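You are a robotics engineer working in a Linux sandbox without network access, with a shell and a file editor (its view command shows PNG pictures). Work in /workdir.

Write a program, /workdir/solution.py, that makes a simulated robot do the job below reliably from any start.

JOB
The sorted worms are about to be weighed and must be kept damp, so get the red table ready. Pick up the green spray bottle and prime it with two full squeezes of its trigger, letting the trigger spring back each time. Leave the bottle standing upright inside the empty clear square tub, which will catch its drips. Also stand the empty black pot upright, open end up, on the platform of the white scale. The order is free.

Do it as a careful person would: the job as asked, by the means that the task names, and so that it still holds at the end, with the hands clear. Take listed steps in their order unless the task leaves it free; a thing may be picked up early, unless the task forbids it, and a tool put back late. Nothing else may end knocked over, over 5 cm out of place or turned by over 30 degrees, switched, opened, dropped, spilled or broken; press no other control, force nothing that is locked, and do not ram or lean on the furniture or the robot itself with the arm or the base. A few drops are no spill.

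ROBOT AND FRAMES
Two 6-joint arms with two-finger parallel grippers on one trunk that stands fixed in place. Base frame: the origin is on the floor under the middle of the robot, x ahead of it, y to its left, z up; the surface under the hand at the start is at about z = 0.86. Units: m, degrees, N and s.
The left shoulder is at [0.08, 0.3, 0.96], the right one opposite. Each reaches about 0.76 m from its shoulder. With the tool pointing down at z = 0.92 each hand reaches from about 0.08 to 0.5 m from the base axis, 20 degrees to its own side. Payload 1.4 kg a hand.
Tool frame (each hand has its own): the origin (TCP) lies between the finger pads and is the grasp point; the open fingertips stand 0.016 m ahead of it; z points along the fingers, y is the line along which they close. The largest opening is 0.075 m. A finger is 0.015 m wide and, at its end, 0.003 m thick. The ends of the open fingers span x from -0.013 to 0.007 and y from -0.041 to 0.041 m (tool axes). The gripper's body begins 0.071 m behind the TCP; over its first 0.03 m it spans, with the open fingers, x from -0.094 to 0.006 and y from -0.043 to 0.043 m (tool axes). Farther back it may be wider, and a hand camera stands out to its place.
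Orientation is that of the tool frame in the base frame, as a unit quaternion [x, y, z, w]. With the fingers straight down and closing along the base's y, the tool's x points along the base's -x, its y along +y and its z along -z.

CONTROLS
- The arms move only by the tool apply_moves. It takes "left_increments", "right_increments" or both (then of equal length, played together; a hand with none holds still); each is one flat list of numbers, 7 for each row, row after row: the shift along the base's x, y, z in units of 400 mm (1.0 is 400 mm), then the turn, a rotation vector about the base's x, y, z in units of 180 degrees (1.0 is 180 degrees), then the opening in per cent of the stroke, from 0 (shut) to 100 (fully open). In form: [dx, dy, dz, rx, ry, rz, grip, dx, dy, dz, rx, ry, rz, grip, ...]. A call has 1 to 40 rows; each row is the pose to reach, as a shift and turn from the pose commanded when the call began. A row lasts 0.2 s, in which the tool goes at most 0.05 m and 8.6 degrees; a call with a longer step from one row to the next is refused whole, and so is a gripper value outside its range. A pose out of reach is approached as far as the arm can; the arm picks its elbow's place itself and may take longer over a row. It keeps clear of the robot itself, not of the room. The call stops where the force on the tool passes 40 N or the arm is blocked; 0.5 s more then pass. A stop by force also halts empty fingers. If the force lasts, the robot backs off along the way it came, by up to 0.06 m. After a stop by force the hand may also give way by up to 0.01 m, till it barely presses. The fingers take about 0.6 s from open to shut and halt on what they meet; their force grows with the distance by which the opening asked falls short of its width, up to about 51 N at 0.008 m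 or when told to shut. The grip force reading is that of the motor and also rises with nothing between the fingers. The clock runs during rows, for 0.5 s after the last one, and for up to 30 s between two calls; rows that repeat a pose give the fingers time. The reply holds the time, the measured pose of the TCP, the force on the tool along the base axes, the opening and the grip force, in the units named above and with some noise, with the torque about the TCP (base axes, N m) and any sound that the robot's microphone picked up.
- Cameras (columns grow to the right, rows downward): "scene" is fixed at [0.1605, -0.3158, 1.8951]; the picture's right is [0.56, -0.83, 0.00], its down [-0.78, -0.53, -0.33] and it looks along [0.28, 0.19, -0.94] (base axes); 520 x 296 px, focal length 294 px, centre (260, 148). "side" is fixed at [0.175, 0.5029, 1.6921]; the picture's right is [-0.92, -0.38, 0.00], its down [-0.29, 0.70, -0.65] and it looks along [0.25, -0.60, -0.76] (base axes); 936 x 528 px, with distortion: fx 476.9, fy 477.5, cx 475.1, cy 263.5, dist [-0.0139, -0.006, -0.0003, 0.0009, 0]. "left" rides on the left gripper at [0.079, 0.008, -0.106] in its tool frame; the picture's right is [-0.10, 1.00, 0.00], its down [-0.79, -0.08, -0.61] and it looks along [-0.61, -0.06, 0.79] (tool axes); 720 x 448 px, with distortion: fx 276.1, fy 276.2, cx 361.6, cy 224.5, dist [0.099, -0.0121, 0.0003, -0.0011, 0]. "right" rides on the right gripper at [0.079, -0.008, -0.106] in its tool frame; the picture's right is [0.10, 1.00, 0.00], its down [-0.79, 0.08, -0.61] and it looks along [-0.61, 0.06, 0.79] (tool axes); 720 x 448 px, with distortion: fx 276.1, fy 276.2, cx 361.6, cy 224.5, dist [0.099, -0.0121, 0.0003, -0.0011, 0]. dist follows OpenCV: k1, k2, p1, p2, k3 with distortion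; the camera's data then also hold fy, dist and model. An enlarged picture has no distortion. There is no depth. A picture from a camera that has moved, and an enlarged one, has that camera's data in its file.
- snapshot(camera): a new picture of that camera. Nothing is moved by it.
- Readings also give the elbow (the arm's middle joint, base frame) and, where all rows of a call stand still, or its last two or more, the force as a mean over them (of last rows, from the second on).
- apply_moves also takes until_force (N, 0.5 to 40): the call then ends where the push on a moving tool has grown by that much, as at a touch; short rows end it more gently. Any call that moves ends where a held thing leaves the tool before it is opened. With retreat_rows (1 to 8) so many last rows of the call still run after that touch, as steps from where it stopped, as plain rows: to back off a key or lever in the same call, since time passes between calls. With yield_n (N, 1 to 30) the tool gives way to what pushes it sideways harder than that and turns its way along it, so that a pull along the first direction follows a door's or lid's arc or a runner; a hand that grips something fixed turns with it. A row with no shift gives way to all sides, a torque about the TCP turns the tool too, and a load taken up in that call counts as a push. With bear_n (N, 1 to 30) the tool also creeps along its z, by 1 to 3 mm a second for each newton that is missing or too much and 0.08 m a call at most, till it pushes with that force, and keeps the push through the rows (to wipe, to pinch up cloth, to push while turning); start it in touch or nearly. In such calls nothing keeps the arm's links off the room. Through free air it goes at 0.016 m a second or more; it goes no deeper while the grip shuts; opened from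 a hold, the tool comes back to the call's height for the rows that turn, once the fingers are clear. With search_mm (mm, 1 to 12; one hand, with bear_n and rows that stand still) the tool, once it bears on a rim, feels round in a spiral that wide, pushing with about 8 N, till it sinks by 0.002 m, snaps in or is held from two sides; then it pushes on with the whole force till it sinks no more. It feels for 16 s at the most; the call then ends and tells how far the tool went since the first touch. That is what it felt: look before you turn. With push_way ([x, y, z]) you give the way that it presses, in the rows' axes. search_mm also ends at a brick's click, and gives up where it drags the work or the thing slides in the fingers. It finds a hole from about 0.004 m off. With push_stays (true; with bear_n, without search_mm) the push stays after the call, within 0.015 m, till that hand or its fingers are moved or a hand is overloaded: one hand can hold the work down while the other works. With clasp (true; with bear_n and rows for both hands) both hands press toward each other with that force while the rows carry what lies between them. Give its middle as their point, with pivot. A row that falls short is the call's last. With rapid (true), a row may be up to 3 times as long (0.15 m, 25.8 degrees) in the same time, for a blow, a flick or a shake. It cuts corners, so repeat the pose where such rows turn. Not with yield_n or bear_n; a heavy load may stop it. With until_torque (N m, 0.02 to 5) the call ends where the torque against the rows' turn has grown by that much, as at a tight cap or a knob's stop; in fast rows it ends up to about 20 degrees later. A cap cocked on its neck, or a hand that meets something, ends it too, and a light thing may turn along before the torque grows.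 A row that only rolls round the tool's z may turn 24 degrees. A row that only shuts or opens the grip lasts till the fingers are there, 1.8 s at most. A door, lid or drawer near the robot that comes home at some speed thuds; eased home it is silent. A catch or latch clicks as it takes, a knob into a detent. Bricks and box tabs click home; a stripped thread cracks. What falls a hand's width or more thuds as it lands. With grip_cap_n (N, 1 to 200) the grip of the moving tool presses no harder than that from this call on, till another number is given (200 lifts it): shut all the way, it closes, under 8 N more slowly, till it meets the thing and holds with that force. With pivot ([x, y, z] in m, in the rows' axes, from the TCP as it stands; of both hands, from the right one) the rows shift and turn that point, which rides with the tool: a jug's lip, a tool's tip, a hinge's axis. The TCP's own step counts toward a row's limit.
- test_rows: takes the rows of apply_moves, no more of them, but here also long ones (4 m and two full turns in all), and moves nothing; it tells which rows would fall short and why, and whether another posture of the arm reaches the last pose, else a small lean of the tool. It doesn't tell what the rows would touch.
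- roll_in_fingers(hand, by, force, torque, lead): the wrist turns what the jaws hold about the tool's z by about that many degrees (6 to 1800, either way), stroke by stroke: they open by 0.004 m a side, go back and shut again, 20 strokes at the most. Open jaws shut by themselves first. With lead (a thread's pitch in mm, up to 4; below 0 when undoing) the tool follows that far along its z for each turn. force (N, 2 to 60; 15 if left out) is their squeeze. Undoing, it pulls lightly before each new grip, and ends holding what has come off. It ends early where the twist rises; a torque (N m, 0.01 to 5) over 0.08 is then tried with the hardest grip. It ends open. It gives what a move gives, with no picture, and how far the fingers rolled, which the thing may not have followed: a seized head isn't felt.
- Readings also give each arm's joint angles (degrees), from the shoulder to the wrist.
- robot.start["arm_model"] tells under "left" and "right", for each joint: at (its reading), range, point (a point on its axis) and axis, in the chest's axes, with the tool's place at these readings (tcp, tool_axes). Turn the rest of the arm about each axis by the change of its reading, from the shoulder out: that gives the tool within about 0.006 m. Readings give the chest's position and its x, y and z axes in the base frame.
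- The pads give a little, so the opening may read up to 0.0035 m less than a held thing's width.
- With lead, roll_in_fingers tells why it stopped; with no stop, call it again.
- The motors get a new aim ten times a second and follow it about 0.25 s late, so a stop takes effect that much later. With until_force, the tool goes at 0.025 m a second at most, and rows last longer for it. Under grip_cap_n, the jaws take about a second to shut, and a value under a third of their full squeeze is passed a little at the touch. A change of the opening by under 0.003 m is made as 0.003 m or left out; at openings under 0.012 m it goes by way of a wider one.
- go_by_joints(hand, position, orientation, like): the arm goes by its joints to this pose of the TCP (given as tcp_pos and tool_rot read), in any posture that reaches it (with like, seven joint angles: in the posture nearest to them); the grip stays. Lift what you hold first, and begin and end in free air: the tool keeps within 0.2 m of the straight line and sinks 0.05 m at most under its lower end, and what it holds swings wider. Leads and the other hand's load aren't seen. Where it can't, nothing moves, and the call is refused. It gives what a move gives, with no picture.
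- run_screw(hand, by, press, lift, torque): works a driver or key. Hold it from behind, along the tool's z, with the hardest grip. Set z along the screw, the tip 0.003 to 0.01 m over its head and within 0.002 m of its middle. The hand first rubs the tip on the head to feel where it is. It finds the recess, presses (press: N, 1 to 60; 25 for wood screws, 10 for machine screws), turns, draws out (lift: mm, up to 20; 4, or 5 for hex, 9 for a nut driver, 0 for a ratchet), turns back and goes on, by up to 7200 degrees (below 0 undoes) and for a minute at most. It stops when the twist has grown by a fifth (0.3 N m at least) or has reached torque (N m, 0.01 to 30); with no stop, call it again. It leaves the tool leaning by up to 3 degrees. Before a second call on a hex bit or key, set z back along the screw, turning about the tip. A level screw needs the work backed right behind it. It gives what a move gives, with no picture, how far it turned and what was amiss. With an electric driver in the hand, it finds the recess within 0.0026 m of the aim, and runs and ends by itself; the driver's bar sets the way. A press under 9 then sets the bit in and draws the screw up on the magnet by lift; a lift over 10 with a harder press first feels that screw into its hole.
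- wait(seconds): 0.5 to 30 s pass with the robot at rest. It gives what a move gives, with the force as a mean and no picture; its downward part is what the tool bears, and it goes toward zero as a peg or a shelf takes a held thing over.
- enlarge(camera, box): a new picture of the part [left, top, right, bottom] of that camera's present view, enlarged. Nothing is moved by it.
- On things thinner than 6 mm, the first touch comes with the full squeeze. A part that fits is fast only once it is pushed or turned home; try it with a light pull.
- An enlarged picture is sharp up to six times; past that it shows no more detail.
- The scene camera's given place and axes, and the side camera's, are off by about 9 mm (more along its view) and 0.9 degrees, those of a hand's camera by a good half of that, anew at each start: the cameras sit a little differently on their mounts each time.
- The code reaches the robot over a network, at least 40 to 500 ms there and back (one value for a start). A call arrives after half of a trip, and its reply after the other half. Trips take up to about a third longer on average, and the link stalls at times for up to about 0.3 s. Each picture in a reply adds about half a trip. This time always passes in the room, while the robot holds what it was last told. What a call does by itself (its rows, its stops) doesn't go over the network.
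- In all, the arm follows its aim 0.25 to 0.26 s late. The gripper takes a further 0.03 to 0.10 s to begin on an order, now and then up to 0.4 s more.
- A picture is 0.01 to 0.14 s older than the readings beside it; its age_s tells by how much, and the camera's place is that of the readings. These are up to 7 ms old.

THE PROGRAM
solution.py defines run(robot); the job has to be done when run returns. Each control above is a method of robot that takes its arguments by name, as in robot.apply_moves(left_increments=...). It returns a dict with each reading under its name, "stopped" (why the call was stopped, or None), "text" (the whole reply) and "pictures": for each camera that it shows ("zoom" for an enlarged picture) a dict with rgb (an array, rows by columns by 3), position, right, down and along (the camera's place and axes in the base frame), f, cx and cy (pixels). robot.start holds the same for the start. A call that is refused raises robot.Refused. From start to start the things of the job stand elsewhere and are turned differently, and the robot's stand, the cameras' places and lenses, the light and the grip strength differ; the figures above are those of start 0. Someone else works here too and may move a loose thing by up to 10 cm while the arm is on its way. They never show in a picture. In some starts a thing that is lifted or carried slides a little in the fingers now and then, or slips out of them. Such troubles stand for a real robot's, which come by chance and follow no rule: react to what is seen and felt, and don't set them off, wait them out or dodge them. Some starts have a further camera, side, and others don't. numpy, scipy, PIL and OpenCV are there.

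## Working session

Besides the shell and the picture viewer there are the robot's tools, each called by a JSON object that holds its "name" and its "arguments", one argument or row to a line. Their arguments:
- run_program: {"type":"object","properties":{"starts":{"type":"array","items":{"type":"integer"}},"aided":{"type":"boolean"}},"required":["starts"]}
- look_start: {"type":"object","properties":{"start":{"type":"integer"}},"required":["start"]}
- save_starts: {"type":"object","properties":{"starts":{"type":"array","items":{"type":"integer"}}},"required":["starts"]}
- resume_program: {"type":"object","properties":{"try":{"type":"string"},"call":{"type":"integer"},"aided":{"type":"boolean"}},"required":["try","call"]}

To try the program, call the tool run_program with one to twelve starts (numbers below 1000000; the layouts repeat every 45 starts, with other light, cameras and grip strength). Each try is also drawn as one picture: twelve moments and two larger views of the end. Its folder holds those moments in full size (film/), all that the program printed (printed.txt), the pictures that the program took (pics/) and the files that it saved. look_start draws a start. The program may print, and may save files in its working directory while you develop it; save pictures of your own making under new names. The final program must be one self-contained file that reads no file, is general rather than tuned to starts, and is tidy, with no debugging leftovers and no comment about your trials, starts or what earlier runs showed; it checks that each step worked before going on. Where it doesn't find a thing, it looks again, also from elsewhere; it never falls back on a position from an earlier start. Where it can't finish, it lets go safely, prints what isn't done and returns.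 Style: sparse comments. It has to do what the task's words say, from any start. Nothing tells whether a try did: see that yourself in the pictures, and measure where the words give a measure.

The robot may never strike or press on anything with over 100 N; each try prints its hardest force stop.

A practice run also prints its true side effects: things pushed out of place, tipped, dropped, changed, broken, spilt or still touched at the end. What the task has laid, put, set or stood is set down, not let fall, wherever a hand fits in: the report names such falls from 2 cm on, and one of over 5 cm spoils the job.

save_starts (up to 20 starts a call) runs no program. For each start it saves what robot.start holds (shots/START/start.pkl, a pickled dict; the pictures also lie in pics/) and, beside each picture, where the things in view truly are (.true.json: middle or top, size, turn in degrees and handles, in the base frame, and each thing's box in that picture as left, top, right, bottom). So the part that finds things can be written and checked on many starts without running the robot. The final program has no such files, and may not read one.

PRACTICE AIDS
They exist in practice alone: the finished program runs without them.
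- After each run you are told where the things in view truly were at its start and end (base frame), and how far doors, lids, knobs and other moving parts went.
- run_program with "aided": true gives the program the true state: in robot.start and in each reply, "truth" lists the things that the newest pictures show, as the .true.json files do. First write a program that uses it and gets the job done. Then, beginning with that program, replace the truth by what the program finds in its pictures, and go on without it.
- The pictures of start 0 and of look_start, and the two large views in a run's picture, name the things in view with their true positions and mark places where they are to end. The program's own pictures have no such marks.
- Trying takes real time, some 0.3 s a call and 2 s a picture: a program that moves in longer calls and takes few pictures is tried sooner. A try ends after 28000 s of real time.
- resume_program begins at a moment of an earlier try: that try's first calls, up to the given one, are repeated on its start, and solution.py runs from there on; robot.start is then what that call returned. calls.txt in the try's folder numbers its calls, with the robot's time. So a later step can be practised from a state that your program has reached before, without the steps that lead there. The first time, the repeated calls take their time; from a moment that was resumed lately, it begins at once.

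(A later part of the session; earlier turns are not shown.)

```bash
cd /workdir && cat src/e_plan.py src/f_eyes.py src/z_debug.py
```

```text
# ---------------------------------------------------------------- planning

# yaws and turns: the headings tried in a search and in a fit; match: the least that counts as seen;
# blocks (x, half x, half y, rounding, height) stand for it as an obstacle, balls when it is carried.
Thing = namedtuple('Thing', 'shape yaws turns match weight blocks balls')
THINGS = {
    'bottle': Thing(BOTTLE, range(0, 360, 90), range(0, 360, 45), 0.36, 6.0,
                    [(0, 0.016, 0, 0.026, 0.135), (0.009, 0.036, 0, 0.014, 0.224)],
                    np.array([[x, 0, z, 0.026] for x in (-0.016, 0.016) for z in (0.024, 0.07)] + [[0.03, 0, 0.19, 0.03]])),
    'pot': Thing(POT, [0], [0], 0.33, 1.0, [(0, 0, 0, POT_RADIUS, POT_HEIGHT)],
                 np.array([[*p, 0.02] for z, r in ((0.018, 0.033), (0.08, 0.038), (0.14, 0.046)) for p in ring(z, r, count=8)])),
    'scale': Thing(SCALE, range(0, 90, 10), range(0, 360, 90), 0.45, None, [(0, 0.105, 0.096, 0, 0.03)], NO_BALLS),
    'tub': Thing(TUB, range(0, 90, 10), [0], 0.4, None, [(0, 0.064, 0.064, 0.032, TUB_HEIGHT)], NO_BALLS)}

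# pose: the tool in the thing's frame; near and far: (back, up) of the places to look from; width: the opening when it holds.
Grasp = namedtuple('Grasp', 'pose opening cost near far width')


def head_grasps(angle):
    """The bottle's head by its sides, from behind (0) or from the front (180)."""
    for pitch, cost in ((15, 0), (25, 0.2), (6, 0.5)) if angle == 0 else ((15, 0.3), (25, 0.2), (5, 0.5)):
        pose = frame((0.002 if angle == 0 else 0.01, 0, 0.205), pointing(angle, pitch))
        yield Grasp(pose, STROKE, cost, (0.08, 0.005), (0.17, 0.02), (0.015, 0.03))


def tail_grasps():
    """The back end of the head, for a bottle at the limit of reach."""
    for pitch in (5, -5):
        yield Grasp(frame((-0.02, 0, 0.205), pointing(0, pitch)), STROKE, 2.0, (0.07, 0.005), (0.15, 0.02), (0.015, 0.03))


def neck_grasps(angle):
    """The bottle's neck, with the fingers passing the trigger and the head's tail; at full reach, with their tips."""
    side = abs(angle)
    opening = STROKE if side > 140 or side < 50 else 0.052 if side < 95 else 0.042
    aside = np.sign(angle) * {110: 0.003, 120: 0.003, 130: 0.003, 150: -0.007, 160: -0.004}.get(side, 0)
    for pitch, short, cost in ((0, 0.005, 0.7 + 0.4 * (10 < side < 70)), (-9, 0.005, 0.8), (-3, 0.013, 4), (-9, 0.014, 4)):
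        pose = frame((0, 0, 0.143), pointing(angle, pitch)) @ frame((0, aside, -short))
        cost += {110: 0.5, 120: 1.2, 130: 2.5, 140: np.inf, 150: 3.0, 160: 0.8}.get(side, 0)
        yield Grasp(pose, opening, cost, (0.08, 0), (0.17, 0.04), (0.018, 0.037))


def rim_grasps():
    """The pot's rim, one finger inside and one outside."""
    for pitch, cost in ((45, 0), (32, 0.1), (22, 0.4), (16, 1.0)):
        depth = 0.02 if pitch > 20 else 0.016
        for angle, side in itertools.product(range(0, 360, 15), (-1, 1)):
            tip = frame((0.012, side * 0.06, POT_HEIGHT - depth), spin('x', -6 * side) @ pointing(0, pitch))
            yield Grasp(frame(R=spin('z', angle)) @ tip @ frame((-0.006, 0, -0.016)), 0.05, cost, (0.018, 0.046), (0.08, 0.07), (0.0015, 0.02))


ANGLES = range(-170, 181, 10)
HOLDS, NECKS = list(head_grasps(0)), {angle: list(neck_grasps(angle)) for angle in ANGLES}
GRASPS = {'bottle': sum(NECKS.values(), [*HOLDS, *head_grasps(180), *tail_grasps()]), 'pot': list(rim_grasps())}


def stand_off(T, by):
    return shifted(backed(T, by[0]), by[1] * UP)


def obstacles(where, *but):
    return [(T @ frame((x, 0, 0)), *size) for name, T in where.items() if name not in but for x, *size in THINGS[name].blocks]


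def strain(arm, T, grasp, blocks):
    """The cost of taking or leaving a thing with the tool at T: infinite where that is out of reach or too tight."""
    if abs(wrap(heading_of(T) - bearing(T[:3, 3] - arm.base))) > 75 or arm.room(T) < 2:
        return np.inf
    poses = T, stand_off(T, grasp.near)
    room, gap = arm.room(*poses), min(arm.gap(P, blocks) for P in poses)
    if room < 2 or gap < -0.006:
        return np.inf
    missed = sum(apart(T, miss) < 0.03 and norm(offset(T, miss)[3:]) < 0.25 for miss in arm.misses)
    return 3 * ramp(room, 14, 2) ** 2 + 3 * ramp(gap, 0.045, 0.008) ** 2 + 30 * ramp(gap, 0.007, -0.006) + 1.5 * missed


def ways_to_take(arms, where, name, grasps):
    """(cost, arm, grasp) for each possible grasp, cheapest first."""
    blocks = obstacles(where, name)
    ways = [(grasp.cost + strain(arm, where[name] @ grasp.pose, grasp, blocks), arm, grasp) for arm in arms for grasp in grasps]
    return sorted((way for way in ways if way[0] < np.inf), key=first)


def nearest_grasp(arms, T, grasps):
    """The arm and grasp that come closest to reaching a thing."""
    return min(itertools.product(arms, grasps), key=lambda way: norm(apply(T @ way[1].pose, -way[0].tool) - way[0].base))


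def best_place(arm, name, grasp, held, where, targets, sliding, limit=np.inf):
    """The cheapest of the (cost, target) given, for a thing that lies at held in the tool frame; sliding is preferred."""
    options, tool, blocks, thing = [], inv(held), obstacles(where, name), THINGS[name]
    for cost, target in targets:
        if cost >= limit or len(options) >= 40 and cost > sorted(cost for cost, _ in options)[11]:
            break
        cost += strain(arm, target @ tool, grasp, blocks)
        if cost < limit:
            options.append((cost, target))
    best = min([(limit, None)] + [(cost + arm.burden(T @ tool, thing.weight) + 5 * sliding, T) for cost, T in options], key=first)
    for cost, target in by_cost(options)[:12 * sliding]:
        if cost < best[0] and arm.route(where[name] @ tool, target @ tool, blocks, placed(held, thing.balls), level=True):
            return cost, target
    return best


def best_transfer(arms, where, name, targets, sliding):
    """The cheapest (cost, arm, grasp) that brings a thing to one of the targets."""
    best = np.inf, None, None
    for cost, arm, grasp in ways_to_take(arms, where, name, GRASPS[name]):
        more, target = best_place(arm, name, grasp, inv(grasp.pose), where, targets, sliding, best[0] - cost)
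        if target is not None:
            best = cost + more, arm, grasp
    return best


def by_cost(options):
    return sorted(options, key=first)


def tub_targets(where):
    x, y = where['tub'][:2, 3]
    return [(0, standing(x, y, yaw, TABLE + TUB_FLOOR)) for yaw in range(-90, 91, 10)]


def platform_targets(where):
    """Poses for the pot; for a far scale it may be set on its near edge, leaning a little toward the robot."""
    targets = []
    for x, y, lean in itertools.product((0, -0.02, 0.02, -0.035, 0.035), (0, -0.008, 0.008), (0, 5, 10)):
        spot = apply(where['scale'], PLATFORM + [x, y, 0])
        leaning = about(spot - [0.049, 0, 0], spin('y', -lean))
        targets += [(100 * abs(y) + 40 * abs(x) + 0.2 * lean, leaning @ standing(*spot[:2], yaw, spot[2])) for yaw in range(0, 360, 15)]
    return by_cost(targets)


def free_spots(where, name):
    """(cost, x, y) of places on the table with room for a thing, cheaper where it can slide straight there."""
    blocks, radius = obstacles(where, name), 0.042 if name == 'bottle' else POT_RADIUS
    here = where[name][:2, 3]
    for spot in [(x, y) for x in np.arange(0.48, 0.76, 0.03) for y in np.arange(-0.42 if x < 0.64 else -0.33, 0.4, 0.03)] + [here]:
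        gap = clearance(np.array([[*spot, TABLE, radius]]), blocks)
        if gap > 0.012:
            way = clearance(np.array([[*point, TABLE, radius] for point in np.linspace(here, spot, 10)[1:]]), blocks)
            yield 2 * ramp(gap, 0.06, 0.012) ** 2 + 3 * ramp(way, 0.02, -0.03) + 2 * norm(here - spot), *spot


def turning_targets(right, where):
    """Places for the bottle, cheapest where the right hand can take its head from behind, at once or after more turns."""
    targets, blocks, neck, offs = [], obstacles(where, 'bottle'), NECKS[0][0], np.array(ANGLES)
    angle_costs = np.array([[NECKS[-wrap(off - heading)][0].cost for off in offs] for heading in offs])
    for cost, x, y in by_cost(free_spots(where, 'bottle'))[:140]:
        out = np.array([x, y]) - right.base[:2]
        poses = [standing(x, y, bearing(out) + off) for off in offs]
        ready = np.array([min(hold.cost + strain(right, T @ hold.pose, hold, blocks) for hold in HOLDS) for T in poses])
        rest = np.where(ready < 2, ready + (offs / 60) ** 2 + 3 * ramp(y, -0.24, -0.42), 14 + abs(offs) / 20 + 20 * max(norm(out) - 0.62, 0))
        sweep = np.array([strain(right, T @ neck.pose, neck, blocks) for T in poses])
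        for _, i, j in itertools.product(range(2), *[np.flatnonzero(sweep < np.inf)] * 2):
            turn = 3 + angle_costs[i] + sweep[i] + 2 * sweep[min(i, j):max(i, j) + 1].max()
            rest = np.minimum(rest, turn + np.roll(rest, i - j))
        targets += zip(cost + rest, poses)
    return by_cost(targets)


def pinch_grasp(pitch):
    """One finger before the trigger and one behind the collar; its width is that with the trigger pressed home."""
    return Grasp(frame((0.015, 0.006, 0.152), pointing(-90, pitch)), STROKE, 0, (0.085, 0), (0.1, 0), (0.043, 0.054))


def priming_place(left, right, held, where):
    """(cost, pose, pitch): a place for the bottle low over a flat spot that both hands reach, and the left hand's pitch."""
    blocks, best, tool = obstacles(where, 'bottle'), (np.inf, None, None), inv(held)
    spots = [(cost, (x, y, TABLE)) for cost, x, y in free_spots(where, 'bottle')]
    spots += [(4.5, apply(where['scale'], PLATFORM + [x, 0, 0])) for x in (0, -0.04, 0.04)]
    places = itertools.product(spots, (0.035, 0.06, 0.09, 0.12), range(-20, 101, 10), (-6, 0))
    for cost, spot, lift, yaw, pitch in by_cost((cost + 20 * lift + 0.1 * (pitch == 0), spot, lift, yaw, pitch)
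                                                for (cost, spot), lift, yaw, pitch in places if norm(spot - left.base) < 0.78):
        if cost >= best[0]:
            break
        T = standing(*spot[:2], yaw, spot[2] + lift)
        hold, pinch = T @ tool, T @ pinch_grasp(pitch).pose
        cost += right.burden(hold, THINGS['bottle'].weight)
        room = cost < best[0] and min(right.room(hold), left.room(pinch, backed(pinch, 0.1)))
        cost += 2 * ramp(room, 22, 5) ** 2
        if room > 5 and cost < best[0]:
            gap = min(right.gap(hold, blocks), left.gap(pinch, blocks), left.gap(backed(pinch, 0.1), blocks))
            cost += 4 * ramp(gap, 0.05, 0.015) ** 2
            if gap > 0.015 and cost < best[0]:
                best = cost, T, pitch
    return best

# ---------------------------------------------------------------- finding things

WORKSPACE = (0.25, -0.65), (0.95, 0.75)
FAR = 0.03, 0.03, 0.02, 4, 4, 12
NEAR = 0.01, 0.01, 0.008, 2, 2, 6
CLOSE = 0.004, 0.004, 0.004, 1.5, 1.5, 4
HELD = 0.004, 0.004, 0.007, 7, 7, 7
Sighting = namedtuple('Sighting', 'pose match lookout')


def track(view, name, expected, spread, pivot):
    """A thing's pose in a hand camera's picture, or None if it is not about where it is expected."""
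    shape, centre = POT_CLOSE if name == 'pot' else THINGS[name].shape, apply(expected, pivot)
    shifts = grid(0.006 * round(spread[0] / 0.003), 0.006, 0.006 * np.arange(-4, 5)[abs(np.arange(-4, 5)) <= spread[2] / 0.003])
    guesses = []
    for lean in grid(14 * (spread is HELD), 7):
        T = about(centre, from_rotvec(np.radians(lean))) @ expected
        scores = scan(shape, view, T, shifts, 0.008)
        guesses += [(scores[index], shifted(T, shifts[index])) for index in np.argsort(-scores)[:300]]
    starts = [expected]
    for _, T in sorted(guesses, key=first, reverse=True)[:300]:
        if len(starts) < 5 and all(norm(offset(T, other)[:3]) > 0.012 for other in starts):
            starts.append(T)
    T, match = best_fit(shape, [view], starts, spread, 0.008, expected, pivot)
    for _ in range(3):
        if name == 'bottle':
            around = [turned(T, a) for a in (0, -15, 15)]
        else:
            around = [shifted(T, shift) for shift in grid(0.014, 0.014, (-0.008, 0, 0.008))]
        before, (T, match) = match, max((T, match), best_fit(shape, [view], around, spread, 0.005, expected, pivot), key=second)
        if match < before + 0.02:
            break
    SHOW('track', view, name, T, match, expected, spread, pivot)
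    return T if match > THINGS[name].match * (0.65 if spread in (CLOSE, HELD) else 0.8) else None


class Lookout:
    """A camera that overlooks the table. Its error shows as a shift, which a thing at a hand reveals."""

    def __init__(self, robot, camera):
        self.robot, self.camera, self.shift = robot, camera, np.zeros(3)
        self.view = View(robot.start['pictures'][camera])
        self.doubt, lean = {'scene': (0.024, 1), 'side': (0.015, 1)}.get(camera, (0.04, 5))
        self.on_table, self.in_detail = (0.02, 0.02, 0.003, lean - 0.7, lean - 0.7, 20), (0.02, 0.02, 0.012, lean, lean, 20)

    def refresh(self):
        self.view = View(self.robot.snapshot(camera=self.camera)['pictures'][self.camera])

    def masked(self, view, covers):
        return view.without([(points - self.shift, margin) for points, margin in covers])

    def candidates(self, name, low, high, z, covers=()):
        thing, view = THINGS[name], self.masked(self.view, covers)
        fits = [best_fit(thing.shape, [view], [turned(T, a) for a in thing.turns], self.on_table, 0.012)
                for T in likely_places(thing.shape, view, low, high, z, thing.yaws, 5)]
        return sorted((item for item in fits if item[1] > 0.7 * thing.match), key=second, reverse=True)

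    def enlarged(self, point, radius):
        middle, half = self.view.project(point), radius / self.view.pixel(point)
        box = np.clip([middle - half, middle + half], 0, self.view.size).astype(int)
        if (box[1] - box[0]).min() < 16:
            return self.view
        return View(self.robot.enlarge(camera=self.camera, box=box.ravel().tolist())['pictures']['zoom'])

    def inspect(self, name, T, covers):
        """A closer look at a thing that seems to stand at T."""
        thing = THINGS[name]
        view = self.masked(self.enlarged(apply(T, thing.shape.middle), thing.shape.radius + 0.04), covers)
        seen, match = best_fit(thing.shape, [view], [turned(T, a) for a in thing.turns], self.in_detail, 0.012)
        SHOW(self.camera, view, name, seen, match, T)
        return on_level(view, thing.shape, seen, T[2, 3]), match

    def find(self, name, covers, near=None, z=TABLE):
        """A sighting of a standing thing, sought near a pose or else on the whole table; None if it is not seen."""
        area = WORKSPACE if near is None else [near[:2, 3] - self.shift[:2] + side * 0.175 for side in (-1, 1)]
        best = Sighting(None, THINGS[name].match, self)
        for T, rough in self.candidates(name, *area, z, covers)[:3]:
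            if rough > best.match - 0.05 or best.pose is None:
                best = max(best, Sighting(*self.inspect(name, T, covers), self), key=second)
                if best.match > THINGS[name].match + 0.15:
                    break
        return None if best.pose is None else best

    def align(self, name, T):
        """Learns the shift from a thing whose pose a hand knows."""
        thing = THINGS[name]
        guess, shifts = shifted(T, -self.shift), grid(0.07, 0.007)
        guess = shifted(guess, shifts[scan(thing.shape, self.view, guess, shifts, 0.007).argmax()])
        view = self.enlarged(apply(guess, thing.shape.middle), thing.shape.radius + 0.04)
        starts = [shifted(guess, shift) for shift in grid(0.01, 0.01)]
        seen, match = best_fit(thing.shape, [view], starts, (0.02, 0.02, 0.012, 3, 3, 6), 0.012, guess)
        SHOW(self.camera + ' align', view, name, seen, match, guess)
        if match > 0.85 * thing.match:
            ray = seen[:3, 3] - view.pose[:3, 3]
            self.shift = T[:3, 3] - seen[:3, 3] - ray * (T[2, 3] - seen[2, 3]) / ray[2]
            self.doubt = 0.004 * norm(ray) / abs(ray[2]) / match
            DBG('align', self.camera, name, match, self.shift * 1000)

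    def confirms(self, name, T, covers):
        """Whether a new picture still shows a thing at T."""
        self.refresh()
        seen, match = fit(THINGS[name].shape, [self.masked(self.view, covers)], shifted(T, -self.shift), self.on_table, 0.012)
        SHOW(self.camera + ' confirm', self.view, name, seen, match, shifted(T, -self.shift))
        return match > THINGS[name].match and apart(shifted(seen, self.shift), T) < 0.015


def agreed(sightings):
    """One pose from the sightings of a thing: their mean where they agree, else the best match."""
    poses = [shifted(pose, lookout.shift) for pose, _, lookout in sightings]
    lead = poses[np.argmax([sighting.match for sighting in sightings])]
    weights = [(apart(T, lead) < 0.08) / sighting.lookout.doubt ** 2 for T, sighting in zip(poses, sightings)]
    return frame(np.average([T[:3, 3] for T in poses], axis=0, weights=weights), lead[:3, :3])


np.set_printoptions(precision=1,suppress=True,linewidth=200)
_S=dict(n=0,t=0,calls=0,truth={})
def LOG(arm,part,reply):
    _S['t']=reply.get('time',_S['t'])
    if part is not None:
        import pickle
        _S.setdefault('moves',[]).append(dict(t=_S['t'],hand=arm.hand,aim=arm.joints(part[-1])[0],read=arm.joints(arm.pose)[0],pose=arm.pose,goal=arm.goal,w=arm.weight,load=len(arm.load),force=arm.force,torque=reply[arm.hand+'_wrist_torque'],trim=arm.trim,opening=arm.opening,n=len(part),lever=(arm.pose[:3,3]-arm.skeleton(arm.joints(arm.pose)[0])[:3])@spin('z',arm.joints(arm.pose)[0][0])[:,0]))
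        pickle.dump(_S['moves'],open('moves.pkl','wb'))
    if 'out of reach' in reply['text']: print('  OUT OF REACH',[l for l in reply['text'].split('\n') if 'reach' in l][:1])
    if reply.get('stopped'): print('  STOPPED',reply['stopped'])
    for l in reply['text'].split('\n'):
        if not any(l.startswith(k) for k in('time','left','right','chest')) and l.strip() and part is not None: print('  TEXT',l[:200])
    for t in reply.get('truth',None) or []:
        if t['name'] in('water mister','black pot') and part is None:
            new=(t.get('centre'),t.get('yaw'),t.get('tilt'),t.get('foot_top_z'))
            if _S['truth'].get(t['name'])!=new: print('    truth',t['name'][:5],*new)
            _S['truth'][t['name']]=new
def _fmt(a):
    if isinstance(a,dict): return '{'+' '.join(f'{k}:{_fmt(v)}' for k,v in a.items())+'}'
    if isinstance(a,np.ndarray) and a.shape==(4,4): return f'({a[0,3]:.3f},{a[1,3]:.3f},{a[2,3]:.3f} y{bearing(a[:,0]):.0f} t{tilt(a):.0f})'
    if isinstance(a,Grasp): return f'z{a.pose[2,3]:.3f} a{wrap(heading_of(a.pose)):.0f} p{-np.degrees(np.arcsin(a.pose[2,2])):.0f}'
    if isinstance(a,float): return f'{a:.4g}'
    return str(a)
def DBG(*a): print(f"{_S['t']:.0f}s",*map(_fmt,a),flush=True)
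_init=View.__init__
def _keep(self,picture,pose=None): _init(self,picture,pose); self.picture=picture
View.__init__=_keep
def SHOW(tag,view,name,T,match,expected,spread=None,pivot=None):
    shape=POT_CLOSE if name=='pot' and spread else THINGS[name].shape; _S['n']+=1
    import pickle
    pickle.dump(dict(tag=tag,picture={**view.picture,'rgb':cv2.imencode('.jpg',view.picture['rgb'],[1,97])[1]},pose=view.pose,name=name,T=T,match=match,expected=expected,spread=spread,pivot=pivot),open(f"v{_S['n']:03d}.pkl",'wb'))
    im=(255*np.clip(view.rgb[:,:,::-1]/255,0,1)**.7).astype(np.uint8).copy()
    if T is not None:
        X,n,c=shape.outline(view,T,4)
        for u in view.project(apply(T,X)):
            if abs(u).max()<5000: cv2.circle(im,tuple(np.round(u).astype(int).tolist()),1,(255,255,0),-1)
    if tag.startswith('track'): im=im[::-1,::-1].copy()
    im=cv2.resize(im,(520,320),interpolation=cv2.INTER_AREA)
    cv2.putText(im,f"{_S['n']} {_S['t']:.0f}s {tag} {name} {match:.2f}",(4,18),0,.6,(0,255,255),2)
    cv2.imwrite(f"v{_S['n']:03d}_{tag.split()[0]}.jpg",im)
    print(f"   #{_S['n']} {tag} {name} {match:.2f} {_fmt(T)} d{offset(expected,T)[:3]*1000}")
_run=run
def run(robot):
    import io,contextlib,traceback,sys
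    with open('log.txt','w') as f, contextlib.redirect_stdout(f):
        try: _run(robot)
        except Exception: traceback.print_exc(file=f)
    print(open('log.txt').read().strip().split('\n')[-1][-200:])
```

```bash
cd /workdir && cat src/a_geo.py src/b_vis.py src/c_shapes.py; cat build.py; cat p3.py; cat par.sh; cat l.sh
```

```text
"""Prime the spray bottle, stand it in the tub, and stand the pot on the scale."""
import itertools
from collections import Counter, namedtuple
from contextlib import contextmanager, suppress
from copy import copy
from operator import itemgetter

import cv2
import numpy as np
from numpy.linalg import inv, norm
from scipy.spatial import ConvexHull
from scipy.spatial.transform import Rotation

TABLE = 0.86
UP = np.array([0.0, 0.0, 1.0])
first, second = itemgetter(0), itemgetter(1)


# ---------------------------------------------------------------- geometry

def spin(axis, degrees):
    c, s = np.cos(np.radians(degrees)), np.sin(np.radians(degrees))
    return np.array({'x': [[1, 0, 0], [0, c, -s], [0, s, c]],
                     'y': [[c, 0, s], [0, 1, 0], [-s, 0, c]],
                     'z': [[c, -s, 0], [s, c, 0], [0, 0, 1]]}[axis], float)


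def from_rotvec(w):
    return cv2.Rodrigues(np.array(w, float))[0]


def to_rotvec(R):
    return Rotation.from_matrix(R[:3, :3]).as_rotvec()


def frame(p=(0, 0, 0), R=np.eye(3)):
    T = np.eye(4)
    T[:3, :3], T[:3, 3] = R, p
    return T


def standing(x, y, yaw=0.0, z=TABLE):
    return frame((x, y, z), spin('z', yaw))


def pointing(heading, pitch, roll=0.0):
    """Tool axes with the fingers along a heading, pitched below the horizontal."""
    return spin('z', heading) @ spin('y', 90 + pitch) @ spin('z', roll)


def apply(T, points):
    return np.asarray(points) @ T[:3, :3].T + T[:3, 3]


def shifted(T, by):
    return frame(T[:3, 3] + by, T[:3, :3])


def about(point, R):
    return frame(point - R @ point, R)


def offset(A, B):
    """Shift and turn (radians) that take pose A to pose B."""
    return np.r_[B[:3, 3] - A[:3, 3], to_rotvec(B[:3, :3] @ A[:3, :3].T)]


def moved(T, by):
    return frame(T[:3, 3] + by[:3], from_rotvec(by[3:]) @ T[:3, :3])


def apart(A, B):
    return norm(A[:2, 3] - B[:2, 3])


def bearing(v):
    return np.degrees(np.arctan2(v[1], v[0]))


def tilt(T):
    return np.degrees(np.arccos(np.clip(T[2, 2], -1, 1)))


def wrap(degrees):
    return (degrees + 180) % 360 - 180


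def ramp(value, low, high):
    return np.clip((value - low) / (high - low), 0, 1)


# ---------------------------------------------------------------- pictures

ANY, GREEN, ORANGE, WHITE, DARK, WIRE = range(6)


class View:
    """A picture as an undistorted pinhole camera, with a map for each colour."""

    def __init__(self, picture, pose=None):
        rgb, self.f = np.ascontiguousarray(picture['rgb'][..., :3]), picture['f']
        self.centre = np.array([picture['cx'], picture['cy']]) - 0.5
        self.size = np.array(rgb.shape[1::-1])
        self.valid = np.pad(np.ones(self.size[::-1] - 6, np.uint8), 3)
        if picture.get('dist') is not None:
            lens, ideal = (np.array([[self.f, 0, self.centre[0]], [0, fy, self.centre[1]], [0, 0, 1]])
                           for fy in (picture.get('fy', self.f), self.f))
            maps = cv2.initUndistortRectifyMap(lens, np.array(picture['dist'], float), None, ideal, rgb.shape[1::-1], cv2.CV_32FC2)
            rgb, self.valid = sample(rgb, maps[0]), sample(self.valid, maps[0]) * self.valid
        self.pose = camera_pose(picture) if pose is None else pose
        self.rgb = cv2.GaussianBlur(rgb.astype(np.float32), (0, 0), 0.7)
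        r, g, b = cv2.split(self.rgb + 4)
        light, green, blue = np.maximum(r, g), g / r, b / r
        yellow = green - 0.28 - 0.74 * blue
        pale = b / (r + 26)
        ridge = ramp(pale - cv2.morphologyEx(pale, cv2.MORPH_OPEN, np.ones((5, 5))), 0.012, 0.045)
        self.maps = {
            GREEN: ramp(yellow, 0.1, 0.4) * ramp(green, 0.5, 0.9),
            ORANGE: (np.maximum(ramp(yellow, 0.03, 0.13), ramp(blue, 0.14, 0.07))
                     * ramp(r, 70, 110) * ramp(green, 1.0, 0.8) * ramp(blue, 0.5, 0.3)),
            WHITE: ramp(blue, 0.35, 0.55) * ramp(light, 55, 95) * ramp(yellow, 0.2, 0.1),
            DARK: ramp(light, 120, 50) * ramp(green, 0.28, 0.45),
            WIRE: cv2.dilate(ridge, np.ones((3, 3)))}

    def project(self, points):
        local = (points - self.pose[:3, 3]) @ self.pose[:3, :3]
        return self.centre + self.f * local[..., :2] / np.maximum(local[..., 2:], 0.01)

    def pixel(self, point):
        """The size of a pixel at a point."""
        return max((point - self.pose[:3, 3]) @ self.pose[:3, 2], 0.05) / self.f

    def inside(self, pixels):
        at = np.clip(pixels, 0, self.size - 1).astype(int)
        return self.valid[at[..., 1], at[..., 0]] > 0

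    def without(self, covers):
        """The view, blind where bodies given as (corner points, margin) are in the way."""
        view = copy(self)
        view.valid = self.valid.copy()
        for points, margin in covers:
            hull = cv2.convexHull(self.project(points).astype(np.int32))
            cv2.fillConvexPoly(view.valid, hull, 0)
            cv2.polylines(view.valid, [hull], True, 0, int(2 * margin / self.pixel(points.mean(0))) + 1)
        return view


def camera_pose(picture):
    axes = np.column_stack([picture[k] for k in ('right', 'down', 'along')])
    return frame(picture['position'], Rotation.from_matrix(axes).as_matrix())


def sample(image, pixels):
    return cv2.remap(image, pixels.astype(np.float32), None, cv2.INTER_LINEAR, borderMode=cv2.BORDER_REPLICATE)


class Shape:
    """Coloured convex parts and free lines, whose outline can be drawn for any camera."""

    def __init__(self, parts=(), lines=()):
        self.parts = [(np.array(points, float), colour) for points, colour in parts]
        self.lines = [(np.array(points, float), colour) for points, colour in lines]
        self.planes = [np.unique(ConvexHull(points).equations.round(6), axis=0) for points, _ in self.parts]
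        self.points = np.vstack([points for points, _ in self.parts + self.lines])
        self.middle = (self.points.min(0) + self.points.max(0)) / 2
        self.radius = norm(self.points - self.middle, axis=1).max()

    def outline(self, view, T, spacing):
        """Visible outline points (own frame), their outward normals in the picture, and their colours."""
        chains = []
        for points, colour in self.parts:
            hull = cv2.convexHull(view.project(apply(T, points)).astype(np.float32), returnPoints=False)[:, 0]
            chains.append((points[np.r_[hull, hull[0]]], colour))
        found = []
        for index, (chain, colour) in enumerate(chains + self.lines):
            steps = np.diff(view.project(apply(T, chain)), axis=0)
            length = norm(steps, axis=1) + 1e-9
            ends = np.cumsum(length)
            at = np.arange(min(spacing, ends[-1]) / 2, ends[-1], max(spacing, ends[-1] / 300))
            i = np.searchsorted(ends, at)
            points = chain[i + 1] + (chain[i] - chain[i + 1]) * ((ends[i] - at) / length[i])[:, None]
            normals = steps[i, ::-1] * [1, -1] / length[i, None]
            found.append(np.column_stack([points, normals, np.tile([colour, index], (len(i), 1))]))
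        found = np.vstack(found)
        eye = apply(inv(T), view.pose[:3, 3])
        outward = found[:, 3:5] @ view.pose[:3, :2].T @ T[:3, :3]
        rays = found[:, :3] + 0.0008 * outward - eye
        seen = np.ones(len(found), bool)
        for index, planes in enumerate(self.planes):
            slope = rays @ planes[:, :3].T + 1e-12
            t = -(planes[:, :3] @ eye + planes[:, 3]) / slope
            enter, leave = np.where(slope < 0, t, 0).max(1), np.where(slope > 0, t, 9).min(1)
            hides = (enter < 1 - 0.003 / norm(rays, axis=1)) | (found[:, 5] == self.parts[index][1])
            seen &= ~((enter < leave) & hides & (found[:, 6] != index))
        return found[seen, :3], found[seen, 3:5], found[seen, 5].astype(int)


def edge_strength(view, pixels, normals, colours, reach, width):
    """For each outline point, how much each step along its normal looks like its edge or line."""
    pad = width + 4
    line = pixels[:, None] + np.arange(-reach - pad, reach + pad + 1)[:, None] * normals[:, None]
    along = normals[:, None, ::-1] * [1, -1]
    rgb = sum(sample(view.rgb, line + k * along) for k in (-2, 0, 2)) / 3

    def at(profile, k):
        return profile[:, pad - 1 + k:profile.shape[1] - pad + 1 + k]

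    contrast = norm(at(rgb, 1) - at(rgb, -1), axis=2) / (6 + 0.05 * at(rgb, 0).max(2))
    blue = rgb[..., 2] / (rgb[..., 0] + 30)
    ridge = np.maximum(at(blue, 0) - np.maximum(at(blue, width), at(blue, -width)), 0) / 0.025
    contrast = np.where(colours[:, None] == WIRE, ridge, contrast)
    peak = (contrast[:, 1:-1] >= contrast[:, :-2]) & (contrast[:, 1:-1] > contrast[:, 2:])
    strength = contrast ** 2 / (1 + contrast ** 2)
    for colour in set(colours) - {ANY, WIRE}:
        rows = colours == colour
        share = sample(view.maps[colour], line[rows])
        strength[rows] *= 0.2 + 0.8 * at(share, -2) * (1 - 0.7 * at(share, 3))
    return strength[:, 1:-1] * peak * view.inside(at(line, 0))[:, 1:-1]


def fit(shape, views, T, spread, reach, prior=None, pivot=(0, 0, 0)):
    """Moves a pose until the shape's outline lies on the pictures' edges; gives the pose and its match (0 to 1).

    spread holds the doubt of the prior pose at the shape's pivot, in x, y, z (m) and about them (degrees).
    """
    prior, pivot = T if prior is None else prior, frame(pivot)
    stiffness = np.diag(1 / np.r_[spread[:3], np.radians(spread[3:])] ** 2)
    pixel = min(view.pixel(apply(T, shape.middle)) for view in views)
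    blur, last = max(reach / pixel / 2, 1.5), False
    while True:
        span = int(2.5 * blur) + 2
        steps = np.arange(-span, span + 1)
        jacobians, strengths, count = [], [], 0
        for view in views:
            size = view.pixel(apply(T, shape.middle))
            points, normals, colours = shape.outline(view, T, max(2.5, 0.003 / size))
            world = apply(T, points)
            pixels = view.project(world)
            keep = view.inside(pixels)
            count += len(keep)
            if keep.sum() < 8:
                continue
            world, pixels, normals = world[keep], pixels[keep], normals[keep]
            push = np.column_stack([view.f * normals, -((pixels - view.centre) * normals).sum(1)]) @ view.pose[:3, :3].T
            push /= ((world - view.pose[:3, 3]) @ view.pose[:3, 2])[:, None]
            jacobians.append(np.column_stack([push, np.cross(world - (T @ pivot)[:3, 3], push)]))
            strengths.append(edge_strength(view, pixels, normals, colours[keep], span, int(np.clip(0.004 / size, 2, 8))))
        if not jacobians:
            return T, 0.0
        J, strength = np.vstack(jacobians), np.vstack(strengths)
        change, strayed = np.zeros(6), offset(prior @ pivot, T @ pivot)
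        if last:
            match = (strength * np.exp(-steps ** 2 / 8)).max(1).sum() / max(len(J), min(0.4 * count, 80))
            return T, match - 0.003 * strayed @ stiffness @ strayed
        for _ in range(6):
            weights = strength * np.exp(-(steps - (J @ change)[:, None]) ** 2 / (2 * blur ** 2))
            total = weights.sum(1) + 1e-9
            trust = total / (total + 0.15) / (blur ** 2 * 6)
            change = np.linalg.solve(J.T @ (J * trust[:, None]) + stiffness,
                                     J.T @ (trust * (weights @ steps) / total) - stiffness @ strayed)
        T, last, blur = moved(T @ pivot, change) @ inv(pivot), blur < 1.3, max(blur * 0.7, 1.2)


def scan(shape, view, T, shifts, step):
    """How well the outline parts the picture's colours when the pose is shifted by each of shifts."""
    size = view.pixel(apply(T, shape.middle))
    points, normals, colours = shape.outline(view, T, max(2.5, 0.008 / size))
    pixels = view.project(apply(T, points) + shifts[:, None])
    seen = view.inside(pixels) & (colours != ANY)
    across, scores = normals * max(1.5, 0.5 * step / size), np.zeros(pixels.shape[:2])
    for colour in set(colours) - {ANY}:
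        pick, image = colours == colour, view.maps[colour]
        at, side = pixels[:, pick], across[pick]
        if colour == WIRE:
            scores[:, pick] = sample(image, at) - (sample(image, at - 3 * side) + sample(image, at + 3 * side)) / 2
        else:
            scores[:, pick] = sample(image, at - side) - sample(image, at + side)
    return (scores * seen).sum(1) / np.maximum(seen.sum(1), min(0.6 * len(points), 45) + 1)


def grid(half, step, heights=(0.0,)):
    line = np.arange(-half, half + 1e-6, step)
    return np.array(list(itertools.product(line, line, heights)))


def likely_places(shape, view, low, high, z, yaws, count):
    """The best few upright poses within a rectangle of the table."""
    found, shifts = [], grid(0.06, 0.008)
    for x, y in itertools.product(*(np.arange(a + 0.06, b + 0.06, 0.12) for a, b in zip(low, high))):
        if (np.abs(view.project(apply(standing(x, y, 0, z), shape.middle)) - view.size / 2) < view.size / 2 + 30).all():
            for yaw in yaws:
                scores = scan(shape, view, standing(x, y, yaw, z), shifts, 0.008)
                found.append((scores.max(), shifted(standing(x, y, yaw, z), shifts[scores.argmax()])))
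    places = []
    for score, T in sorted(found, key=first, reverse=True):
        if len(places) < count and score > 0.04 and all(apart(T, other) > 0.04 for other in places):
            places.append(T)
    return places


def best_fit(shape, views, starts, *how):
    return max((fit(shape, views, T, *how) for T in starts), key=second)


def turned(T, degrees):
    return T @ frame(R=spin('z', degrees))


def on_level(view, shape, T, z):
    """Slides a pose along the line of sight until its base is at height z."""
    ray = apply(T, shape.middle) - view.pose[:3, 3]
    return standing(*(T[:3, 3] + ray * (z - T[2, 3]) / ray[2])[:2], bearing(T[:, 0]), z)


# ---------------------------------------------------------------- the things

def ring(z, half_x, half_y=None, power=2.0, count=32):
    a = np.linspace(0, 2 * np.pi, count, endpoint=False)
    x, y = (np.sign(w) * np.abs(w) ** (2 / power) for w in (np.cos(a), np.sin(a)))
    return np.column_stack([half_x * x, (half_y or half_x) * y, np.full(count, z)])


def rounded(z, half_x, half_y, radius, centre=(0, 0)):
    a = np.radians([90 * corner + 22.5 * k for corner in range(4) for k in range(5)])
    signs = np.repeat([[1, 1], [-1, 1], [-1, -1], [1, -1]], 5, axis=0)
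    flat = signs * [half_x - radius, half_y - radius] + radius * np.column_stack([np.cos(a), np.sin(a)])
    return np.column_stack([flat + centre, np.full(20, z)])


def slab(profile, half):
    """A side profile of (x, z) in mm, given a thickness."""
    return np.array([[x, side * half, z] for x, z in profile for side in (-1, 1)]) / 1000


def stack(*layers):
    return np.vstack(layers)


def closed(loop):
    return np.vstack([loop, loop[:1]])


# The bottle's origin is under its neck, with the nozzle along +x.
BOTTLE = Shape([
    (stack(ring(0.003, 0.0376, 0.0244, 2.9), ring(0.008, 0.040, 0.0244, 2.9), ring(0.077, 0.040, 0.0244, 2.9),
           ring(0.0877, 0.0376, 0.023, 2.6), ring(0.1337, 0.0146)), GREEN),
    (stack(ring(0.125, 0.0132, count=16), ring(0.1616, 0.0132, count=16)), GREEN),
    (stack(ring(0.1616, 0.0163), ring(0.18, 0.0163)), ORANGE),
    (stack(ring(0.18, 0.011, count=16), ring(0.193, 0.011, count=16)), ORANGE),
    (slab([(44, 203.3), (43, 223.4), (-22.4, 220), (-31.5, 213.4), (-15.7, 191.8), (12.2, 194)], 11.3), WHITE),
    (slab([(-31.5, 213.4), (-39.4, 184.4), (-33.3, 180.8), (-15.7, 191.8)], 11.2), WHITE),
    (slab([(44, 205.8), (57.6, 205.8), (57.6, 220.6), (44, 220.6)], 7.4), ORANGE),
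    (slab([(40.2, 201), (31.3, 201), (39.8, 173.3), (46.7, 173.3)], 6.3), ORANGE),
    (slab([(39.8, 173.3), (46.7, 173.3), (43.5, 155), (38.6, 155)], 6.3), ORANGE)])

POT_HEIGHT, POT_RADIUS = 0.1523, 0.0648
POT = Shape([(stack(ring(0.0, 0.0494, count=48), ring(0.1417, 0.0601, count=48)), DARK),
             (stack(ring(0.1417, POT_RADIUS, count=48), ring(POT_HEIGHT, POT_RADIUS, count=48)), DARK)])
POT_CLOSE = Shape(POT.parts, [(closed(ring(z, POT_RADIUS, count=48)), ANY) for z in (0.1417, POT_HEIGHT)])

# The scale's origin is under the middle of its body, with the keys toward -y.
PLATFORM = np.array([0.0, 0.023, 0.029])
SCALE = Shape([(stack(*(rounded(z, 0.1043, 0.096, 0.0066) for z in (0.0075, 0.0195))), WHITE),
               (stack(*(rounded(z, 0.1015, 0.0693, 0.0035, PLATFORM[:2]) for z in (0.0195, PLATFORM[2]))), WHITE)],
              [(closed(ring(0.023, 0.010) + [x, -0.0683, 0]), ANY) for x in (-0.0802, 0.0802)]
              + [(closed(rounded(0.0225, 0.0338, 0.0146, 0.001, (0, -0.0702))), ANY)])

TUB_HEIGHT, TUB_FLOOR = 0.079, 0.004
TUB = Shape(lines=[(closed(rounded(0.0774, 0.0934, 0.0934, 0.031)), WIRE),
                   (closed(rounded(0.0026, 0.076, 0.076, 0.0244)), WIRE)])

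# The open left gripper's outline as its camera sees it, in mm of the tool frame; the right one is its mirror image.
FINGER_OUTLINE = (
    [(-44.8, -37.5, -37.1), (-17.5, -37.5, 3.5), (-5.4, -37.5, 16.4), (4.7, -37.5, 16.3), (6.8, -39.1, 14.2),
     (7.1, -43.6, -12.7), (7.7, -60.3, -54.4), (7.7, -60.4, -62.2), (-25.0, -60.0, -62.5)],
    [(-27.0, 61.4, -69.1), (5.3, 61.3, -69.1), (7.5, 59.4, -50.2), (7.5, 44.1, -13.4), (6.8, 39.7, 13.7),
     (5.9, 37.5, 14.9), (-4.0, 37.5, 15.0), (-15.2, 37.5, 3.0), (-35.0, 37.6, -28.5)],
    [(8.5, 34.9, -64.2), (7.8, 4.9, -64.0)])

import sys,glob,re
files=sorted(glob.glob('src/[a-y]_*.py'))
src=''.join(open(f).read() for f in files)
if sys.argv[1:]==['final']:
    src='\n'.join(l for l in src.split('\n') if not re.match(r'\s*(LOG|DBG|SHOW)\(',l))
else:
    src+=open('src/z_debug.py').read()+''.join(open(f).read() for f in sys.argv[1:])
open('solution.py','w').write(src.rstrip()+'\n')
# whole job on a kinematic stand-in: finds dead ends of the planning
import dev,io,contextlib
from dev import *
from p2 import case
G=dev.__dict__
class World: pass
w=World()
def lev(name,T):
    if name=='pot' and apart(T,w.W['scale'])<.1: return TABLE+PLATFORM[2]
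    if name=='bottle' and apart(T,w.W['tub'])<.08: return TABLE+TUB_FLOOR
    return TABLE
def observe(self,*names,anchor=None,lookouts=None):
    for n in names: self.where[n]=shifted(w.W[n],np.r_[w.rng.normal(0,.004,2),0]); 
    if 'bottle' in names: self.where['bottle']=turned(self.where['bottle'],w.rng.normal(0,2))
    return set()
def track(arm,name,expected,spread,pivot):
    T=w.W[name]; p=apply(T,pivot)
    return shifted(about(p,from_rotvec(w.err[arm.hand][3:]))@T,w.err[arm.hand][:3]+w.rng.normal(0,.0005,3))
def send(self,rows):
    job=w.job; old=self.pose; self.aim=rows[-1]; self.pose=self.within_reach(self.goal); w.rows+=len(rows)
    if self.grip==0:
        if job.load and job.load.arm is self:
            self.opening=np.mean(job.load.grasp.width)
            if w.held is None: w.held=inv(self.pose)@w.W[job.load.name]; w.name=job.load.name; w.arm=self; w.log.append(f"[{self.hand[0]} {w.name[0]} z{job.load.grasp.pose[2,3]:.2f} a{wrap(heading_of(job.load.grasp.pose)):.0f}")
            w.W[w.name]=self.pose@w.held
        else: self.opening=.048
    else:
        self.opening=self.grip*STROKE/100
        if w.held is not None and w.arm is self:
            T=w.W[w.name]; w.W[w.name]=standing(*T[:2,3],bearing(T[:,0]),lev(w.name,T)); w.held=None; w.log[-1]+=f">{T[0,3]:.2f},{T[1,3]:.2f}]"
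    return dict(text='click')
def lower(self,T): self.play([T],.005,0.0)
_route=Arm.route
def travel(self,goal,blocks,others=NO_BALLS,weight=None,level=False):
    start=self.goal if level or weight in(None,self.weight) else shifted(self.goal,.012*UP)
    path=self.route(start,goal,blocks,self.load,others,level)
    if path is None: raise Setback(f'no way {self.hand} {sys._getframe(1).f_code.co_name}<{sys._getframe(2).f_code.co_name}')
    g=min(min(self.gap(T,blocks,others,0 if level else TABLE),clearance(placed(T,self.load),blocks) if len(self.load) else 1) for T in path)
    if g<.008: w.log.append(f'!{g*1000:.0f}mm:{sys._getframe(1).f_code.co_name}')
    if len(self.load) and not level and w.job.load.name=='bottle' and w.job.load.grasp.pose[2,3]<.18: w.log.append('NECKLIFT')
    self.trim=np.zeros(6); self.play([start]+path+[goal],.02,weight)
class Look:
    def __init__(s,*a): pass
    def candidates(s,*a): return []
    def confirms(s,*a): return True
_init=Job.__init__
def init(self,robot): _init(self,robot); w.job=self; self.where=dict(w.W)
Job.__init__=init; Job.observe=observe; G['track']=track; G['Lookout']=Look; Arm.send=send; Arm.lower=lower; Arm.travel=travel; Arm.look=lambda s:s
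Arm.calibrate=lambda s:setattr(s,'calibrated',True)
def say(*a): w.log.append(' '.join(map(str,a)))
G['print']=say
if __name__=='__main__':
  for seed in eval(sys.argv[1]):
    n,w.W=case(seed); w.rng=np.random.default_rng(seed); w.held=None; w.log=[]; w.rows=0
    w.err={h:np.r_[w.rng.normal(0,.003,2),w.rng.normal(.008,.009),np.radians(w.rng.normal(0,2,3))] for h in('left','right')}
    t0=time.time(); run(Fake(n))
    s=' '.join(w.log).replace('Setback:','SB').replace('The job is done.','OK')
    sys.stdout.write(f'{seed} {n} {time.time()-t0:.0f}s {s[:330]} {"" if s.endswith("OK") else "FAIL"}\n'); sys.stdout.flush()
#!/bin/bash
# par.sh script a b : runs range(a,b) on two cores
export OMP_NUM_THREADS=1 OPENBLAS_NUM_THREADS=1
python3 $1 "range($2,$3,2)" > /tmp/a.txt 2>&1 & python3 $1 "range($2+1,$3,2)" > /tmp/b.txt 2>&1; wait; cat /tmp/a.txt /tmp/b.txt | sort -n > /tmp/par.txt
#!/bin/bash
# l.sh RUN [pattern]: compact log
d=runs/$1; [ -d $d ] || d=$(ls -d runs/$1* | tail -1)
grep -v 'TEXT stops so far\|TEXT stopped\|# *[0-9]* \(scene\|side\) \(bottle\|pot\|scale\|tub\) 0.[5-9]\|^    [a-z~^]*[.(~]' $d/log.txt | grep -e "${2:-.}" | cut -c1-190
```

```bash
cd /workdir && ./l.sh 034_start46 'Setback\|take\|STOP\|TEXT\|squeez\|let go' | head -60; cat runs/034_start46/calls.txt | head -5
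```

```text
36s take bottle right z0.142 a-70 p-9
92s let go [-0.1 -1.6  1.5]
109s take bottle right z0.205 a0 p15
Setback: the left camera does not see the bottle where it was
157s let go [ 1.   0.8 -1.3]
  STOPPED stopped in row 10 (left hand): the arm was blocked; the commanded pose is now the measured one
Setback: stopped in row 10 (left hand): the arm was blocked; the commanded pose is now the measured one
184s let go [  3.3  -1.  -25.7]
200s take bottle right z0.205 a0 p15
Setback: the right hand does not get to its place on the bottle
219s let go [  4.8  -3.7 -48.5]
235s take bottle right z0.205 a0 p15
Setback: the right hand does not get to its place on the bottle
253s let go [  3.8  -3.8 -40.1]
276s take bottle left z0.143 a-70 p-0
Setback: the left camera does not see the bottle where it was
294s let go [ 1.5 -2.2 10.3]
319s take bottle left z0.143 a-90 p-0
Setback: the left camera does not see the bottle where it was
338s let go [ 1.6 -1.3 27.3]
362s take bottle right z0.205 a0 p15
Setback: the right hand does not get to its place on the bottle
383s let go [  4.5  -3.6 -41.5]
424s take bottle right z0.205 a0 p15
Setback: the right hand does not get to its place on the bottle
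445s let go [  4.9  -3.9 -46.4]
521s take bottle right z0.143 a-70 p-0
Setback: the right camera does not see the bottle where it was
535s let go [ -0.   -1.9 -31.2]
610s take bottle right z0.143 a-50 p-0
Setback: the right hand does not get to its place on the bottle
630s let go [-0.1  2.7 -8.7]
650s take bottle right z0.205 a0 p6
Setback: the right hand does not get to its place on the bottle
670s let go [  5.9  -4.5 -54.1]
691s take bottle right z0.205 a0 p6
Setback: the right hand does not get to its place on the bottle
710s let go [  5.9  -3.5 -58.2]
727s take pot left z0.144 a0 p22
771s let go [-0.5  0.3  0.1]
1 8.1 s apply_moves
2 11.9 s apply_moves
3 12.2 s snapshot
4 16.2 s apply_moves
5 20.0 s apply_moves
```

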